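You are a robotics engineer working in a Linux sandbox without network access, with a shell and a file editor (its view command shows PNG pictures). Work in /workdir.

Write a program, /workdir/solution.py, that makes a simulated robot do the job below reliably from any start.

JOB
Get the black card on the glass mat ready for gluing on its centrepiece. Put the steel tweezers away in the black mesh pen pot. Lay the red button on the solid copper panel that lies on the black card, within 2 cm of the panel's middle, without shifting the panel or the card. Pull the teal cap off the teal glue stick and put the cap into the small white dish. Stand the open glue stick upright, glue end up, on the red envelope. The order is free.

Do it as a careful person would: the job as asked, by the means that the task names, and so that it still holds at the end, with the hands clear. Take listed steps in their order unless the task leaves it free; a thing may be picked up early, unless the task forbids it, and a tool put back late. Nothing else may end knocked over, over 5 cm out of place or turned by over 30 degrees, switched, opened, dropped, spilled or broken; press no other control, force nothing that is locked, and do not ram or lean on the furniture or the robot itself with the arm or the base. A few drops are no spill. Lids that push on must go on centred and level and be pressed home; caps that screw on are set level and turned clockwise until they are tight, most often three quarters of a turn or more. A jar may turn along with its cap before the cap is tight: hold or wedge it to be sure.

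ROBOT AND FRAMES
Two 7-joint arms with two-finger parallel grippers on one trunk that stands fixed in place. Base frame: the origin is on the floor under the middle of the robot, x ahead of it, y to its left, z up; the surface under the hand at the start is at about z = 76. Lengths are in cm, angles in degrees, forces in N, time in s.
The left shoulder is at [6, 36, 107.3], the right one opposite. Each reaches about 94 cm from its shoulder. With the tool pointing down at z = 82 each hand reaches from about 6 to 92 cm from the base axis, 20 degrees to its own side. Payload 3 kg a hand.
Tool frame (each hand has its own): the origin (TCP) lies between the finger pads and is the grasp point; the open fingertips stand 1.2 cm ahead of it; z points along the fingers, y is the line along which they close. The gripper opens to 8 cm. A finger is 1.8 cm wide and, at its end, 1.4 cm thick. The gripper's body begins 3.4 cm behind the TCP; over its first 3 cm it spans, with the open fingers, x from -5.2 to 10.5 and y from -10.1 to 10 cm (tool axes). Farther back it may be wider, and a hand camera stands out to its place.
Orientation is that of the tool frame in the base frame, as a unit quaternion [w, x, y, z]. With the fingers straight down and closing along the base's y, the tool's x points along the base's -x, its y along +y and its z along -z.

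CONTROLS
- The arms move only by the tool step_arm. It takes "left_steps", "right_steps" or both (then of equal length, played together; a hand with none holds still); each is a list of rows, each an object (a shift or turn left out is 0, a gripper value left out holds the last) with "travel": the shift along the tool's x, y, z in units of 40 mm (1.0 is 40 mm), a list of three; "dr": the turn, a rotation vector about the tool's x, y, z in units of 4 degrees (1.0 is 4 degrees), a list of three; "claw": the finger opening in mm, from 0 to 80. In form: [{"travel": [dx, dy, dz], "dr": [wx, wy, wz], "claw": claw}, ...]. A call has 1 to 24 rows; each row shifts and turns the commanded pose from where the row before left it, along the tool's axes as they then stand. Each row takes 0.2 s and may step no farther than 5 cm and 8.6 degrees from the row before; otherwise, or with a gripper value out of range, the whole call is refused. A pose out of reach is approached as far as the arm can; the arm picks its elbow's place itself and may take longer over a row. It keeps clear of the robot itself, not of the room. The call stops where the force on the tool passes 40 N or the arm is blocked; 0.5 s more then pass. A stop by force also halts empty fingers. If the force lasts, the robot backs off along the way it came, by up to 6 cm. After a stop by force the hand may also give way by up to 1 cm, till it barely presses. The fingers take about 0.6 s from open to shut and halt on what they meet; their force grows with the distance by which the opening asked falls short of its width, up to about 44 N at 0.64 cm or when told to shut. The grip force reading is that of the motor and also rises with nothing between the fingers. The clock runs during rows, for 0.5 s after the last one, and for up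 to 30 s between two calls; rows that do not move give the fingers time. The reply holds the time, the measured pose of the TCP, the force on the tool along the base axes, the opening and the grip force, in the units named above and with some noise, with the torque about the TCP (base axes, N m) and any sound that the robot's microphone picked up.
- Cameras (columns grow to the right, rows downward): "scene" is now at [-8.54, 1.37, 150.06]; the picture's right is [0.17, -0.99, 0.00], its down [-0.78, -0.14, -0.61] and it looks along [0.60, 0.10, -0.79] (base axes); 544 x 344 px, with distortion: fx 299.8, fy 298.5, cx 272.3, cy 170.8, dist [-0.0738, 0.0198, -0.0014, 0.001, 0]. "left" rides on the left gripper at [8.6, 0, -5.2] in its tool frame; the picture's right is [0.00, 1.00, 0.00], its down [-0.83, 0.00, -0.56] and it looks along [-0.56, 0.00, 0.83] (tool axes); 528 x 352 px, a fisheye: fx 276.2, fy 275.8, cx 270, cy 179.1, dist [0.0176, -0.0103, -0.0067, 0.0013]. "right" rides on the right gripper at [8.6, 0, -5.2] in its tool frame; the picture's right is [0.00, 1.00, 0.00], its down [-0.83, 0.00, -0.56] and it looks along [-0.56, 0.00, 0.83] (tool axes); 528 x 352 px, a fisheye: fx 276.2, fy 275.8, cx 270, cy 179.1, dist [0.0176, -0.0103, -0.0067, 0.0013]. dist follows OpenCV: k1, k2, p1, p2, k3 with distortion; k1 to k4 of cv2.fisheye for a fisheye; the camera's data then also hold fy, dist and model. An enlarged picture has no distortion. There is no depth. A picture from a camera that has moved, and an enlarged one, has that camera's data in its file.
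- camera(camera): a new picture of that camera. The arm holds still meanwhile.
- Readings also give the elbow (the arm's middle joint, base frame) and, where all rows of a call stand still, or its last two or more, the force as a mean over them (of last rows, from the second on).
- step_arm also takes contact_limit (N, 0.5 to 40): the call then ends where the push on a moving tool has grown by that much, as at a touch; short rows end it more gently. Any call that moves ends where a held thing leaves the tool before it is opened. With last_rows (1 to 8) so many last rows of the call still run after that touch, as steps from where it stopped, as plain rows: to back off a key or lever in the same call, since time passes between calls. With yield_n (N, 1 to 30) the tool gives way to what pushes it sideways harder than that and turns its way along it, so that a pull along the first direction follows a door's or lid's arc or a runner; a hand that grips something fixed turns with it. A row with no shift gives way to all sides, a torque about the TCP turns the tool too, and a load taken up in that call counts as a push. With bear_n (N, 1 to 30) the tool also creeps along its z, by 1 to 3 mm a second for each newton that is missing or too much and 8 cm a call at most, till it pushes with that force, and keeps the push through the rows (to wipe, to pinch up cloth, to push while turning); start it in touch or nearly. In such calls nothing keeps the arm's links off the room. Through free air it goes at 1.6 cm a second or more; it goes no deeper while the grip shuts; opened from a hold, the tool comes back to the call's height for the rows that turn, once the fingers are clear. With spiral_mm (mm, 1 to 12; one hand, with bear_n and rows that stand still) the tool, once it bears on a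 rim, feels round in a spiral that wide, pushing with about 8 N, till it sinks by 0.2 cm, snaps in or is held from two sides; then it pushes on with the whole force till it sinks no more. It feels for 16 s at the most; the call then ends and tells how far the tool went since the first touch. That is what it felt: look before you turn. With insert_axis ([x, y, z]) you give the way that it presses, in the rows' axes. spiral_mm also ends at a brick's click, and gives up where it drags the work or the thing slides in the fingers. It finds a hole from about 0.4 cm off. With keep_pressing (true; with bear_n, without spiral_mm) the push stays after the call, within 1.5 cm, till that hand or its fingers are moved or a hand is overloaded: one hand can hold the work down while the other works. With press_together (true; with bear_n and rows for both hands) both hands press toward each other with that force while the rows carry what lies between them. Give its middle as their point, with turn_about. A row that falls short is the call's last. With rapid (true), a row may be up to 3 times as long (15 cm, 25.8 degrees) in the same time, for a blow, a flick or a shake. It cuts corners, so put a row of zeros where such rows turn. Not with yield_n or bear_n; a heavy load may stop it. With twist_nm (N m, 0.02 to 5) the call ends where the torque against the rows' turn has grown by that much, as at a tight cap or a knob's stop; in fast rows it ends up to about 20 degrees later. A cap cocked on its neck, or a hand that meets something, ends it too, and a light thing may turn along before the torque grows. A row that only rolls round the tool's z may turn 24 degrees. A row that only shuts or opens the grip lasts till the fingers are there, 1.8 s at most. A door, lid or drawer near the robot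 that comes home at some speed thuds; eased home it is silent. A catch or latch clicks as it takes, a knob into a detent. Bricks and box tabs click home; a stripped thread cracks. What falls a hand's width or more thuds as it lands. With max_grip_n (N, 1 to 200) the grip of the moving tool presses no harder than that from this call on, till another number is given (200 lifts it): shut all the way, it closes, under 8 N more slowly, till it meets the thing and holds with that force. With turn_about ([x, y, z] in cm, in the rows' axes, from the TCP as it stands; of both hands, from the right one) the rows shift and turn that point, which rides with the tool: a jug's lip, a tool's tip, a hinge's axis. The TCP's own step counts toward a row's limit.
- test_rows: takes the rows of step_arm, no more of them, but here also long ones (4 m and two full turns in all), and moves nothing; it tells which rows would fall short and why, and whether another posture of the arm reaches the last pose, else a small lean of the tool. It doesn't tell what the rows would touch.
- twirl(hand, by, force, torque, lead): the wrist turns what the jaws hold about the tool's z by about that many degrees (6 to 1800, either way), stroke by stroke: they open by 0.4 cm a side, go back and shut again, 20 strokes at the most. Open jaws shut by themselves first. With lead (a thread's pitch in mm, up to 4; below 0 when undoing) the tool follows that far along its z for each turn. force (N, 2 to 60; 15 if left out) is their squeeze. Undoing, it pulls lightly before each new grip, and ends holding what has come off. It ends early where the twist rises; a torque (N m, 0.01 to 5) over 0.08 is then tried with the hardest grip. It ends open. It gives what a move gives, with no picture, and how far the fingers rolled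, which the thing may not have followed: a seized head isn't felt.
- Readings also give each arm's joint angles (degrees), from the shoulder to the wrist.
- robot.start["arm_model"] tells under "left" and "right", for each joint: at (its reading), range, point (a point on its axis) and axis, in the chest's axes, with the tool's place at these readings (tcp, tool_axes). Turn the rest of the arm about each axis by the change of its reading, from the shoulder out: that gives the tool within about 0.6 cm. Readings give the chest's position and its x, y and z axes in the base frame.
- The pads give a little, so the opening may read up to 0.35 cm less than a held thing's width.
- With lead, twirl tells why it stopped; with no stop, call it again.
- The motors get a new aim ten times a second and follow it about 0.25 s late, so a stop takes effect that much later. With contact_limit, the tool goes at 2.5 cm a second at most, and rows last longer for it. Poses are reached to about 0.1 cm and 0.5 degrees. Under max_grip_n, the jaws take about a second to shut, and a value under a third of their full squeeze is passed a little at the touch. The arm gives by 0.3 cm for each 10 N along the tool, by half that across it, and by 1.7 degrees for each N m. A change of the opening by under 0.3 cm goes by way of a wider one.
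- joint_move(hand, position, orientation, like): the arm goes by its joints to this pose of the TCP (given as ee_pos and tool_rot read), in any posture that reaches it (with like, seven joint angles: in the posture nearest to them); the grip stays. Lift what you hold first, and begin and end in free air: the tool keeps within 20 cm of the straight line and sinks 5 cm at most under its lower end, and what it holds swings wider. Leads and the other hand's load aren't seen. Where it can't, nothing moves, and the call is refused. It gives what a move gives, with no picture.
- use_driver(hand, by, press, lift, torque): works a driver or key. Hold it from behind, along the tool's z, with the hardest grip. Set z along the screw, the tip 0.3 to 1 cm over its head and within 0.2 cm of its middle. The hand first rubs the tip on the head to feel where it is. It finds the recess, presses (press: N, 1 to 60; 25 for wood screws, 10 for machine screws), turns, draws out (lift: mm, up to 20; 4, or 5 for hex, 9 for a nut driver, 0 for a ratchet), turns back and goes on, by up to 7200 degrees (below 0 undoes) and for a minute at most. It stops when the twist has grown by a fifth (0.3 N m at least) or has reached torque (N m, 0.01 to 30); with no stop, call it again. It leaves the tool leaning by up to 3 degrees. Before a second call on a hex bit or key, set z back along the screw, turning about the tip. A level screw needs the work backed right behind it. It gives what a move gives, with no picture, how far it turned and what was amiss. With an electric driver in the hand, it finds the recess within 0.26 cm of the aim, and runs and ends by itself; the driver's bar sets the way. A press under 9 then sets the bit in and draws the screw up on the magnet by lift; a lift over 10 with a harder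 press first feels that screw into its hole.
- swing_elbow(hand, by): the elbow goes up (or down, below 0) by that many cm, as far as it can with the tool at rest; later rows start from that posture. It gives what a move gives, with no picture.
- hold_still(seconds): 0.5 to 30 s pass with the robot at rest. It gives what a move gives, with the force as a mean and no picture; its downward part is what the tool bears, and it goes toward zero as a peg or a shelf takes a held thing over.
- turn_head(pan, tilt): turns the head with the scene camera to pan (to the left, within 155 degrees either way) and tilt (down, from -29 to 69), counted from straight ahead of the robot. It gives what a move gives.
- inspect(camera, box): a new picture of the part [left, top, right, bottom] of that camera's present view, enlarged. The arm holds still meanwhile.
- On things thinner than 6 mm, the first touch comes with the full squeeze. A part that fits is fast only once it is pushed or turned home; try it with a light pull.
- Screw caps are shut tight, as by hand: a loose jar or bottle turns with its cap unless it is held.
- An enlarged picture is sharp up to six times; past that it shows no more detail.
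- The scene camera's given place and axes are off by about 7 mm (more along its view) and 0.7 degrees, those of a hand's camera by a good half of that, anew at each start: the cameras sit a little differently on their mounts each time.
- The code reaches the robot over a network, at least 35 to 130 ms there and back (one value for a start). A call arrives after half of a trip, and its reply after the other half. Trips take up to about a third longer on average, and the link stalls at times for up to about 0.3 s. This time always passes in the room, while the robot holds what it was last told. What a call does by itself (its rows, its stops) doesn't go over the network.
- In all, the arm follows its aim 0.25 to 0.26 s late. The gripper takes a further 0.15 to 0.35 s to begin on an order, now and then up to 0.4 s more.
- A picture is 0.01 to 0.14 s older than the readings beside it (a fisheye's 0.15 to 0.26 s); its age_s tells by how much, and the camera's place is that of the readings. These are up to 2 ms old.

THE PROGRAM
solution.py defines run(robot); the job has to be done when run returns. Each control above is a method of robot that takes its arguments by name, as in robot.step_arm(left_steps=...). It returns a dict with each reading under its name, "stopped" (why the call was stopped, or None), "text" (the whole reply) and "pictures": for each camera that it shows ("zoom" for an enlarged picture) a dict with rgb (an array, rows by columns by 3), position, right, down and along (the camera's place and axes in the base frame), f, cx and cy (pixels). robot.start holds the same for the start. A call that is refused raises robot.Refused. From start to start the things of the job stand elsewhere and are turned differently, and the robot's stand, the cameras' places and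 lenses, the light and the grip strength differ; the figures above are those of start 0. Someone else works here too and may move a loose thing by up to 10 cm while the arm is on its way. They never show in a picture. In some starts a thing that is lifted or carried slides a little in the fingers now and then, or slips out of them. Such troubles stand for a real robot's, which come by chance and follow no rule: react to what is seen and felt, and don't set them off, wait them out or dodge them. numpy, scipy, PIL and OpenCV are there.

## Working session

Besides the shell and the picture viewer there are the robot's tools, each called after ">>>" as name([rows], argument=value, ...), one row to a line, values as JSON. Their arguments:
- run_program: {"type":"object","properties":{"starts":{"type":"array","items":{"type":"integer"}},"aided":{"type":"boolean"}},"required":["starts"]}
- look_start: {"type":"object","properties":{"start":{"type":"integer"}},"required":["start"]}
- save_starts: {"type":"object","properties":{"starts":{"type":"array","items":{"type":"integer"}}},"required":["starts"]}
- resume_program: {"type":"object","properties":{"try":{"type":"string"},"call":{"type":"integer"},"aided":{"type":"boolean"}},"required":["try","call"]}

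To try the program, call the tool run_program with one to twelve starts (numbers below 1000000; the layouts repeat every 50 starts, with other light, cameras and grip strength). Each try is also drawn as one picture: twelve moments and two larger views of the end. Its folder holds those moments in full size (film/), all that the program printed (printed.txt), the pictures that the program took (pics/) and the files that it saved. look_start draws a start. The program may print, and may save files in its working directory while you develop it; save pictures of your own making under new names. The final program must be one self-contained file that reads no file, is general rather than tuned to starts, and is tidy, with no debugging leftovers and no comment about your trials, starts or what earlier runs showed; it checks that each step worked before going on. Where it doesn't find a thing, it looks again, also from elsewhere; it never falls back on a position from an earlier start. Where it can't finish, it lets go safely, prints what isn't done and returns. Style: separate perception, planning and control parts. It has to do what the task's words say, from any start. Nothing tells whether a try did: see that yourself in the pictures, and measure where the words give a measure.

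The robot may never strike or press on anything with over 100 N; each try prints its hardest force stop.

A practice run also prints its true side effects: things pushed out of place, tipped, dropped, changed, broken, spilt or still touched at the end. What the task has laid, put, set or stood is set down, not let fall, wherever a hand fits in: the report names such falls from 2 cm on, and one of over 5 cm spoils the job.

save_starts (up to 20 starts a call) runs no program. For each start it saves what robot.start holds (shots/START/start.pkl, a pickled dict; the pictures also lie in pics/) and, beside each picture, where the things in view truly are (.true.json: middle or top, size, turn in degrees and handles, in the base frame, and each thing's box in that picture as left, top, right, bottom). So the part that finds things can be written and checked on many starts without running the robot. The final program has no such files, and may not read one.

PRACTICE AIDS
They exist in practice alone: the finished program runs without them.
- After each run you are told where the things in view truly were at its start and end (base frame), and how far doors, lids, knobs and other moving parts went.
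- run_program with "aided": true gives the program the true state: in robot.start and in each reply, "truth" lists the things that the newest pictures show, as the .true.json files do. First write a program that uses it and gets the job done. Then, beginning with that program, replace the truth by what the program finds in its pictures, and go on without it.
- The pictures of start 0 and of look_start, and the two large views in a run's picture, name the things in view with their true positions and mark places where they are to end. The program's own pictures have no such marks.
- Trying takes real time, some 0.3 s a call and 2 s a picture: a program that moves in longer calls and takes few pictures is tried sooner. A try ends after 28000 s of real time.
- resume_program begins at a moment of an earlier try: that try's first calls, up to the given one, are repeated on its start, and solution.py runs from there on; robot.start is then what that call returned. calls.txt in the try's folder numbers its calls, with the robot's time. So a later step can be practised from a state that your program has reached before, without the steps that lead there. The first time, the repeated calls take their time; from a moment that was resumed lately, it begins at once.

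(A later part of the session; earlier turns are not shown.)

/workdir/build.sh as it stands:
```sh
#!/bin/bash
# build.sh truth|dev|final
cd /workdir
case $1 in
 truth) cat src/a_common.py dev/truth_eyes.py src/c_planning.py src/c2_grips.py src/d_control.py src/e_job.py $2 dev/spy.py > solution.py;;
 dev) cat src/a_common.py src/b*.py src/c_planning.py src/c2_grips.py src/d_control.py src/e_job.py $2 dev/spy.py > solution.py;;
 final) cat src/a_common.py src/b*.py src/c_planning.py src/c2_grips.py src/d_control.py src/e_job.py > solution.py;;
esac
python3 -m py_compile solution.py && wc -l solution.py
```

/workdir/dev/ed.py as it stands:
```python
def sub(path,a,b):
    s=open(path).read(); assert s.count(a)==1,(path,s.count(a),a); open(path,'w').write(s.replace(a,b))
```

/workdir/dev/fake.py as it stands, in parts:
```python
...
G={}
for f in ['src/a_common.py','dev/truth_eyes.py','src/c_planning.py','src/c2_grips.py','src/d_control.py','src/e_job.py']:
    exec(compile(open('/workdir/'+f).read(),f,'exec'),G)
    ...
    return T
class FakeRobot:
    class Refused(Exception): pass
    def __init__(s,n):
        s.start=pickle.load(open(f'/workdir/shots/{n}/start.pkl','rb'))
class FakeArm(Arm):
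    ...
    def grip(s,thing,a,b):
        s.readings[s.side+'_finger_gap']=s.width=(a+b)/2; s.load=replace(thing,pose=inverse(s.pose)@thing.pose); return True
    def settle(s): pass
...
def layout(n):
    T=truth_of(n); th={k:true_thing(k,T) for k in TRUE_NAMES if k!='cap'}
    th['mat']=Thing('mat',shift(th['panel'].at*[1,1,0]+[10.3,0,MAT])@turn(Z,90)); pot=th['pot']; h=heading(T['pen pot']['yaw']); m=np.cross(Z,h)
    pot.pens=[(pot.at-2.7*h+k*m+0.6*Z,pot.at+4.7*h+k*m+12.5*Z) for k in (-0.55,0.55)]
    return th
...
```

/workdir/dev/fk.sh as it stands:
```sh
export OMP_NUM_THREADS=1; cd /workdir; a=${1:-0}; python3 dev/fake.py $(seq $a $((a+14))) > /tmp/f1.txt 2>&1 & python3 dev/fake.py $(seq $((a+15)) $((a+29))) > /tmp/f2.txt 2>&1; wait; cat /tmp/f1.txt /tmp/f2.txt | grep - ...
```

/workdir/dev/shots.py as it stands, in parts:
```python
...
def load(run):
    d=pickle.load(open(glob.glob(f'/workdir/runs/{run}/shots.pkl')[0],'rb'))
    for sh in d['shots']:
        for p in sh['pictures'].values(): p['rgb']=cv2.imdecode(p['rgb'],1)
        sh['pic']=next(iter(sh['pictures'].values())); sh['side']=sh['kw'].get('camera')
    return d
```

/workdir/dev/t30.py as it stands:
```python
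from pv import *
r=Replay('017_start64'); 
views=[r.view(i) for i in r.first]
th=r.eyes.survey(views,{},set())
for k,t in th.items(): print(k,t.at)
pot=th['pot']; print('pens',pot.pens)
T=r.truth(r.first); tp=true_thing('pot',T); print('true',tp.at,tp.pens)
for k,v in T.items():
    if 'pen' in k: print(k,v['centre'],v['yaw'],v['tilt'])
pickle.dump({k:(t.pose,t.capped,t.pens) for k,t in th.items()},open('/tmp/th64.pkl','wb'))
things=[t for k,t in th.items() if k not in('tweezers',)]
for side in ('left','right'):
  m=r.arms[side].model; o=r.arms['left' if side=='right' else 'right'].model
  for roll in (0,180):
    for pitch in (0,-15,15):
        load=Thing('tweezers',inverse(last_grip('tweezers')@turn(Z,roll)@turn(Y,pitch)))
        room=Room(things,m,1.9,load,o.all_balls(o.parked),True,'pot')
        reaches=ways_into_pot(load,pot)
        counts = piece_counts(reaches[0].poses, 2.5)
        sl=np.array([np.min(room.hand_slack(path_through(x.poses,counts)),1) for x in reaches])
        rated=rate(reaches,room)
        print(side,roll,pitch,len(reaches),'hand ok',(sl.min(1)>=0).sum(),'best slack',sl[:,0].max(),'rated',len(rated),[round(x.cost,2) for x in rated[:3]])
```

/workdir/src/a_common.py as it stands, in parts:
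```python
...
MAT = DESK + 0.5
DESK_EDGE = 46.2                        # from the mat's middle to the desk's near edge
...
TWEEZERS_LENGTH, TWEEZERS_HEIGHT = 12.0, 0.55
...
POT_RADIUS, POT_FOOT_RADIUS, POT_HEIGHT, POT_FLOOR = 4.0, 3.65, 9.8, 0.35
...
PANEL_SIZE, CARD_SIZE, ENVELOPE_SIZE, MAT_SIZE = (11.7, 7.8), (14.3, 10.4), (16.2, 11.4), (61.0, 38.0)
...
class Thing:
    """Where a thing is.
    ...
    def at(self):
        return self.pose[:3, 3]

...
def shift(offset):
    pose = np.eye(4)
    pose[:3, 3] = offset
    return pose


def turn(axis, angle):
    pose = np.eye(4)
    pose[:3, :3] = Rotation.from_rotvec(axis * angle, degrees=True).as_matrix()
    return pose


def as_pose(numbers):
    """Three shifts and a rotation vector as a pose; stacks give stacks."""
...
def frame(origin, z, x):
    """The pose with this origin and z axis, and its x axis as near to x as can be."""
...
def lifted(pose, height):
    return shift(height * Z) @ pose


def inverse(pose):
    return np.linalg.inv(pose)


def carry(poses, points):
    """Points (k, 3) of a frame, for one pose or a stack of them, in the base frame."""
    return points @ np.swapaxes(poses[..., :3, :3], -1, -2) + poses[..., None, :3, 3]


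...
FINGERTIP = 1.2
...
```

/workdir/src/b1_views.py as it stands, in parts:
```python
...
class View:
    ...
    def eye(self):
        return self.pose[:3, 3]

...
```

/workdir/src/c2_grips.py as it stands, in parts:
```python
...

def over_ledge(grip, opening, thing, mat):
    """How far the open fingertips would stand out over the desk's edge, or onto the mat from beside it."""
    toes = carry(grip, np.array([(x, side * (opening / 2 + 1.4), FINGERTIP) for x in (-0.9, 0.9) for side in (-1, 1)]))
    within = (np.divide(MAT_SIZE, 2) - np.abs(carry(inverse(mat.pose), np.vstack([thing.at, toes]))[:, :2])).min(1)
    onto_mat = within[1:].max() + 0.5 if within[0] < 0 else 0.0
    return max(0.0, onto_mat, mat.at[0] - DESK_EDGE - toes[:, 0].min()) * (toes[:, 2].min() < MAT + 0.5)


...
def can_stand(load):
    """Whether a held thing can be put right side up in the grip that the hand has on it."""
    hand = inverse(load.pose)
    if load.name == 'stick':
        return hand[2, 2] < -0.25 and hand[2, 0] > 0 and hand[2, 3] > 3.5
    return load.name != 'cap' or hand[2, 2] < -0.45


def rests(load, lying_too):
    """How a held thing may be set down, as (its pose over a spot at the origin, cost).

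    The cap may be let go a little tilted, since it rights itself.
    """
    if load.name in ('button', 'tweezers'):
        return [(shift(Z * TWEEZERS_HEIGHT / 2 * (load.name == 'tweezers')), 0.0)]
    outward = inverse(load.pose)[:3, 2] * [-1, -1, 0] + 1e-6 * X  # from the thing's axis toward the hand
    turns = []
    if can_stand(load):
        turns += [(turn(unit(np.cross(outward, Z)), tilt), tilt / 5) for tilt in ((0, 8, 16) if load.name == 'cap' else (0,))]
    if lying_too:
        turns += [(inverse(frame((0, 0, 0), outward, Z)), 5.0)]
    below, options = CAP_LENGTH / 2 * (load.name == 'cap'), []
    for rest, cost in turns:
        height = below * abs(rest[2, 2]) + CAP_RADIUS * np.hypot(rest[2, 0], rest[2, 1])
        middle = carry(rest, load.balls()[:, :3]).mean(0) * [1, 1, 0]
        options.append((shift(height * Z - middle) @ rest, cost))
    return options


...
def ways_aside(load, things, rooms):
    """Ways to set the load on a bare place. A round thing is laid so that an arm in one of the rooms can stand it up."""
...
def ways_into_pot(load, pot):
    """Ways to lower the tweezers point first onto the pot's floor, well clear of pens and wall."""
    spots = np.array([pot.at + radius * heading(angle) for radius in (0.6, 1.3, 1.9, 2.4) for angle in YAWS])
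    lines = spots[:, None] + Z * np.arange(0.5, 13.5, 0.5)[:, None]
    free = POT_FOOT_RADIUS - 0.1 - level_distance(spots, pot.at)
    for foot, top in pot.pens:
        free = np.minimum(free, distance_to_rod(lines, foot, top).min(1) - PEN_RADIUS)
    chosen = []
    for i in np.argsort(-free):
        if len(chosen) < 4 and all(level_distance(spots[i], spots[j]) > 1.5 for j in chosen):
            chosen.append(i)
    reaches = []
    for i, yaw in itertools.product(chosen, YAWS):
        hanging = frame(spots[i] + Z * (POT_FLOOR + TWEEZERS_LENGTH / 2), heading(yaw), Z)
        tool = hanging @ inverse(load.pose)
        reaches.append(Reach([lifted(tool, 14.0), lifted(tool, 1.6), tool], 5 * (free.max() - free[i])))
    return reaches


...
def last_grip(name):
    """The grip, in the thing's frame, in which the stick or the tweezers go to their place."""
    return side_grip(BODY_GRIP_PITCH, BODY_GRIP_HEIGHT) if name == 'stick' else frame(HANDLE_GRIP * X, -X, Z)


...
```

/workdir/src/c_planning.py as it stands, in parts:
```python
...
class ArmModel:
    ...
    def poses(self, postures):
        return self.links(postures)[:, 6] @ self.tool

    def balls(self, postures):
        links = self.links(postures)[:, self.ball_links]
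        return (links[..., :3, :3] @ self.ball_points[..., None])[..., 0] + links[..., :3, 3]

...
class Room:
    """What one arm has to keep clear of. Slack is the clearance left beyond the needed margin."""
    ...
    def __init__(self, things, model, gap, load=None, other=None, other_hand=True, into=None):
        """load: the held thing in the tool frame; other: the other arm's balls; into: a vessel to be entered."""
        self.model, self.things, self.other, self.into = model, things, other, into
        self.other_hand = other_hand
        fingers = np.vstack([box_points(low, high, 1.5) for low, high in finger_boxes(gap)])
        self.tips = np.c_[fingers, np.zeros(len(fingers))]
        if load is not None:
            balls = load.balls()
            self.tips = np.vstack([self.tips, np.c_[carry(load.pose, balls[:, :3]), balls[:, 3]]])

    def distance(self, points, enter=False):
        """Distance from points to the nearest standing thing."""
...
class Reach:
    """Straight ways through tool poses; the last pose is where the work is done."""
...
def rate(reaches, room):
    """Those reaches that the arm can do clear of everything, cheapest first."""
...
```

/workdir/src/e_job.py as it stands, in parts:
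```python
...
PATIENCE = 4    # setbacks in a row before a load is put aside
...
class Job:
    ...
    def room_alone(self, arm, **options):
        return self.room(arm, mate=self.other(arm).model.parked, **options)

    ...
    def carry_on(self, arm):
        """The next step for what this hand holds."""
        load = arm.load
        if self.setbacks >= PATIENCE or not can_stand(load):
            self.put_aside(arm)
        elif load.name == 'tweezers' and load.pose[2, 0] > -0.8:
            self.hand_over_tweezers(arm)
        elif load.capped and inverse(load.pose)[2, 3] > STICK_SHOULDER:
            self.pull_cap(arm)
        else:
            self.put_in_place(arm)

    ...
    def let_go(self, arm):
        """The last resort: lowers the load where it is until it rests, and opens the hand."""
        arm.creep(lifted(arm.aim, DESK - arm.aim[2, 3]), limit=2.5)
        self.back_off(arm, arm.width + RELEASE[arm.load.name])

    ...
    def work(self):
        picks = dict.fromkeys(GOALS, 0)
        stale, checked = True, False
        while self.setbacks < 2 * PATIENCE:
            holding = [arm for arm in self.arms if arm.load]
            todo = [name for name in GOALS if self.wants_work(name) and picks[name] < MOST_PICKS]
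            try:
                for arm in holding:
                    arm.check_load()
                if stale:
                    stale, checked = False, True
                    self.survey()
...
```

```bash
cd /workdir && cat > /tmp/e.py <<'EOF'
from ed import sub
sub('src/c2_grips.py','''        tool = hanging @ inverse(load.pose)
        reaches.append(Reach([lifted(tool, 14.0), lifted(tool, 1.6), tool], 5 * (free.max() - free[i])))
''','''        tool = hanging @ inverse(load.pose)
        tool = lifted(tool, max(0.0, pot.at[2] + POT_HEIGHT + 0.6 - carry(tool, toes(3.0))[:, 2].min()))
        reaches.append(Reach([lifted(tool, 14.0), lifted(tool, 1.6), tool], 5 * (free.max() - free[i])))
''')
sub('src/c2_grips.py','''    """Ways to lower the tweezers point first onto the pot's floor, well clear of pens and wall."""''',
'''    """Ways to lower the tweezers point first onto the pot's floor, well clear of pens and wall, the fingers over the rim."""''')
sub('src/c2_grips.py','''def over_ledge(grip, opening, thing, mat):
    """How far the open fingertips would stand out over the desk's edge, or onto the mat from beside it."""
    toes = carry(grip, np.array([(x, side * (opening / 2 + 1.4), FINGERTIP) for x in (-0.9, 0.9) for side in (-1, 1)]))
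    within = (np.divide(MAT_SIZE, 2) - np.abs(carry(inverse(mat.pose), np.vstack([thing.at, toes]))[:, :2])).min(1)
    onto_mat = within[1:].max() + 0.5 if within[0] < 0 else 0.0
    return max(0.0, onto_mat, mat.at[0] - DESK_EDGE - toes[:, 0].min()) * (toes[:, 2].min() < MAT + 0.5)
''','''def toes(opening):
    """The outer corners of the fingertips in the tool frame."""
    return np.array([(x, side * (opening / 2 + 1.4), FINGERTIP) for x in (-0.9, 0.9) for side in (-1, 1)])


def over_ledge(grip, opening, thing, mat):
    """How far the open fingertips would stand out over the desk's edge, or onto the mat from beside it."""
    corners = carry(grip, toes(opening))
    within = (np.divide(MAT_SIZE, 2) - np.abs(carry(inverse(mat.pose), np.vstack([thing.at, corners]))[:, :2])).min(1)
    onto_mat = within[1:].max() + 0.5 if within[0] < 0 else 0.0
    return max(0.0, onto_mat, mat.at[0] - DESK_EDGE - corners[:, 0].min()) * (corners[:, 2].min() < MAT + 0.5)
''')
sub('src/c2_grips.py','''    The cap may be let go a little tilted, since it rights itself.
    """
    if load.name in ('button', 'tweezers'):
        return [(shift(Z * TWEEZERS_HEIGHT / 2 * (load.name == 'tweezers')), 0.0)]
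''','''    The cap may be let go a little tilted, since it rights itself; the tweezers, with their points on the desk.
    """
    if load.name == 'button':
        return [(np.eye(4), 0.0)]
    if load.name == 'tweezers':
        points = shift(TWEEZERS_LENGTH / 2 * X)
        return [(shift(Z * TWEEZERS_HEIGHT / 2) @ inverse(points) @ turn(Y, -slope) @ points @ turn(X, roll), slope / 3)
                for slope in (0, 14, 20) for roll in (0, 180)]
''')
sub('dev/fake.py','''s.load=replace(thing,pose=inverse(s.pose)@thing.pose); return True''','''s.load=replace(thing,pose=as_pose(NOISE.normal(0,1,6)*[.15,.05,.15,1,1.5,1])@inverse(s.pose)@thing.pose); return True''')
sub('dev/fake.py','''class FakeRobot:''','''NOISE=np.random.default_rng(1)
class FakeRobot:''')
EOF
dev/py /tmp/e.py; dev/py dev/t30.py | tail -12
cat > dev/t31.py <<'EOF'
from fake import *
for n in (14,3,7):
  th=layout(n); j=G['Job'](FakeRobot(n)); j.things=dict(th); del j.things['tweezers']
  for arm in j.arms:
    for roll in (0,180):
      for pitch in (0,-15,15):
        arm.load=Thing('tweezers',inverse(last_grip('tweezers')@turn(Z,roll)@turn(Y,pitch)))
        t0=time.process_time()
        rooms=[Room(j.things.values(),h.model,3.4) for h in j.arms]
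        r=rate(ways_aside(arm.load,j.things,rooms),j.room_alone(arm,gap=0.9))
        print(n,arm.side,roll,pitch,len(r),[round(x.cost,1) for x in r[:1]],[round(np.degrees(np.arcsin((x.poses[-1]@arm.load.pose)[2,0]))) for x in r[:1]],round(time.process_time()-t0,1))
    arm.load=None
EOF
dev/py dev/t31.py
```

```text
left 0 0 96 hand ok 48 best slack 0.15319444444444535 rated 42 [np.float64(2.96), np.float64(2.96), np.float64(2.96)]
left 0 -15 96 hand ok 48 best slack 0.15319444444444535 rated 39 [np.float64(2.9), np.float64(2.9), np.float64(2.91)]
left 0 15 96 hand ok 48 best slack 0.15319444444444535 rated 43 [np.float64(2.81), np.float64(2.81), np.float64(2.83)]
left 180 0 96 hand ok 48 best slack 0.15319444444444535 rated 42 [np.float64(2.96), np.float64(2.96), np.float64(2.96)]
left 180 -15 96 hand ok 48 best slack 0.15319444444444535 rated 39 [np.float64(2.9), np.float64(2.9), np.float64(2.91)]
left 180 15 96 hand ok 48 best slack 0.15319444444444535 rated 43 [np.float64(2.81), np.float64(2.81), np.float64(2.83)]
right 0 0 96 hand ok 48 best slack 0.15319444444444535 rated 44 [np.float64(2.98), np.float64(2.98), np.float64(2.98)]
right 0 -15 96 hand ok 48 best slack 0.15319444444444535 rated 42 [np.float64(2.89), np.float64(2.9), np.float64(2.91)]
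right 0 15 96 hand ok 48 best slack 0.15319444444444535 rated 45 [np.float64(2.85), np.float64(2.85), np.float64(2.86)]
right 180 0 96 hand ok 48 best slack 0.15319444444444535 rated 44 [np.float64(2.98), np.float64(2.98), np.float64(2.98)]
right 180 -15 96 hand ok 48 best slack 0.15319444444444535 rated 42 [np.float64(2.89), np.float64(2.9), np.float64(2.91)]
right 180 15 96 hand ok 48 best slack 0.15319444444444535 rated 45 [np.float64(2.85), np.float64(2.85), np.float64(2.86)]
14 left 0 0 0 [] [] 4.0
14 left 0 -15 110 [np.float64(8.1)] [20] 3.9
14 left 0 15 0 [] [] 3.6
14 left 180 0 0 [] [] 4.6
14 left 180 -15 110 [np.float64(8.1)] [20] 6.0
14 left 180 15 0 [] [] 4.7
14 right 0 0 0 [] [] 5.1
14 right 0 -15 40 [np.float64(8.2)] [20] 5.7
14 right 0 15 0 [] [] 5.4
14 right 180 0 0 [] [] 4.1
14 right 180 -15 40 [np.float64(8.2)] [20] 4.8
14 right 180 15 0 [] [] 5.2
3 left 0 0 0 [] [] 5.4
3 left 0 -15 80 [np.float64(8.9)] [20] 6.0
3 left 0 15 0 [] [] 5.1
3 left 180 0 0 [] [] 5.3
3 left 180 -15 80 [np.float64(8.9)] [20] 5.6
3 left 180 15 0 [] [] 3.8
3 right 0 0 0 [] [] 4.0
3 right 0 -15 39 [np.float64(8.8)] [20] 5.2
3 right 0 15 0 [] [] 4.6
3 right 180 0 0 [] [] 4.7
3 right 180 -15 39 [np.float64(8.8)] [20] 4.9
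3 right 180 15 0 [] [] 3.1
7 left 0 0 0 [] [] 2.9
7 left 0 -15 23 [np.float64(9.1)] [20] 3.3
7 left 0 15 0 [] [] 3.9
7 left 180 0 0 [] [] 4.2
7 left 180 -15 23 [np.float64(9.1)] [20] 5.1
7 left 180 15 0 [] [] 4.8
7 right 0 0 0 [] [] 4.2
7 right 0 -15 17 [np.float64(9.0)] [20] 5.7
7 right 0 15 0 [] [] 5.5
7 right 180 0 0 [] [] 5.7
7 right 180 -15 17 [np.float64(9.0)] [20] 6.8
7 right 180 15 0 [] [] 5.3
```

```bash
cd /workdir && cat > /tmp/e.py <<'EOF'
from ed import sub
sub('src/c2_grips.py','for slope in (0, 14, 20) for roll in (0, 180)]','for slope in (0, 22, 33) for roll in (0, 180)]')
sub('src/c_planning.py','''            balls = load.balls()
            self.tips = np.vstack([self.tips, np.c_[carry(load.pose, balls[:, :3]), balls[:, 3]]])
''','''            balls = load.balls()
            radii = balls[:, 3] * (0.3 if into == 'pot' else 1.0)  # in the pot, the tweezers may brush pens and wall
            self.tips = np.vstack([self.tips, np.c_[carry(load.pose, balls[:, :3]), radii]])
''')
EOF
dev/py /tmp/e.py; dev/py dev/t30.py | tail -12 | cut -c1-120;  dev/py dev/t31.py | head -24
```

```text
left 0 0 96 hand ok 66 best slack 0.2999999999999908 rated 57 [np.float64(2.63), np.float64(2.63), np.float64(2.63)]
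left 0 -15 96 hand ok 65 best slack 0.31856854831780873 rated 55 [np.float64(2.54), np.float64(2.57), np.float64(2.57)]
left 0 15 96 hand ok 65 best slack 0.3185685483178083 rated 57 [np.float64(2.48), np.float64(2.48), np.float64(2.49)]
left 180 0 96 hand ok 66 best slack 0.2999999999999908 rated 57 [np.float64(2.63), np.float64(2.63), np.float64(2.63)]
left 180 -15 96 hand ok 65 best slack 0.3185685483178083 rated 55 [np.float64(2.54), np.float64(2.57), np.float64(2.57)]
left 180 15 96 hand ok 65 best slack 0.31856854831780873 rated 57 [np.float64(2.48), np.float64(2.48), np.float64(2.49)]
right 0 0 96 hand ok 66 best slack 0.2999999999999908 rated 60 [np.float64(2.64), np.float64(2.65), np.float64(2.65)]
right 0 -15 96 hand ok 65 best slack 0.31856854831780873 rated 57 [np.float64(2.56), np.float64(2.57), np.float64(2.58)]
right 0 15 96 hand ok 65 best slack 0.3185685483178083 rated 62 [np.float64(2.48), np.float64(2.51), np.float64(2.53)]
right 180 0 96 hand ok 66 best slack 0.2999999999999908 rated 60 [np.float64(2.64), np.float64(2.65), np.float64(2.65)]
right 180 -15 96 hand ok 65 best slack 0.3185685483178083 rated 57 [np.float64(2.56), np.float64(2.57), np.float64(2.58)
right 180 15 96 hand ok 65 best slack 0.31856854831780873 rated 62 [np.float64(2.48), np.float64(2.51), np.float64(2.53)
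14 left 0 0 199 [np.float64(8.9)] [22] 6.6
14 left 0 -15 217 [np.float64(8.7)] [22] 6.7
14 left 0 15 166 [np.float64(12.5)] [33] 6.6
14 left 180 0 199 [np.float64(8.9)] [22] 5.7
14 left 180 -15 217 [np.float64(8.7)] [22] 6.7
14 left 180 15 166 [np.float64(12.5)] [33] 6.4
14 right 0 0 63 [np.float64(8.9)] [22] 6.4
14 right 0 -15 81 [np.float64(8.8)] [22] 6.7
14 right 0 15 67 [np.float64(12.5)] [33] 6.6
14 right 180 0 63 [np.float64(8.9)] [22] 7.2
14 right 180 -15 81 [np.float64(8.8)] [22] 6.3
14 right 180 15 67 [np.float64(12.5)] [33] 6.5
3 left 0 0 138 [np.float64(9.6)] [22] 6.5
3 left 0 -15 157 [np.float64(9.5)] [22] 7.1
3 left 0 15 123 [np.float64(13.2)] [33] 6.4
3 left 180 0 138 [np.float64(9.6)] [22] 6.6
3 left 180 -15 157 [np.float64(9.5)] [22] 6.8
3 left 180 15 123 [np.float64(13.2)] [33] 6.1
3 right 0 0 66 [np.float64(9.5)] [22] 5.6
3 right 0 -15 55 [np.float64(9.5)] [22] 6.9
3 right 0 15 63 [np.float64(13.2)] [33] 5.9
3 right 180 0 66 [np.float64(9.5)] [22] 5.7
3 right 180 -15 55 [np.float64(9.5)] [22] 5.9
3 right 180 15 63 [np.float64(13.2)] [33] 4.6
```

```bash
cd /workdir && cat > /tmp/e.py <<'EOF'
from ed import sub
sub('src/e_job.py','''        if self.setbacks >= PATIENCE or not can_stand(load):
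''','''        if self.setbacks >= PATIENCE + 3:
            self.let_go(arm)
        elif self.setbacks >= PATIENCE or not can_stand(load):
''')
sub('src/e_job.py','while self.setbacks < 2 * PATIENCE:','while self.setbacks < 3 * PATIENCE:')
EOF
dev/py /tmp/e.py; time timeout 570 dev/fk.sh 0 2>&1 || bash dev/fk.sh 0
```

```text
timeout: failed to run command ‘dev/fk.sh’: Permission denied
30
real	0m0.007s
user	0m0.001s
sys	0m0.005s
```

```bash
cd /workdir && ./build.sh dev && bash dev/fk.sh 30
```

```text
2035 solution.py
30
```

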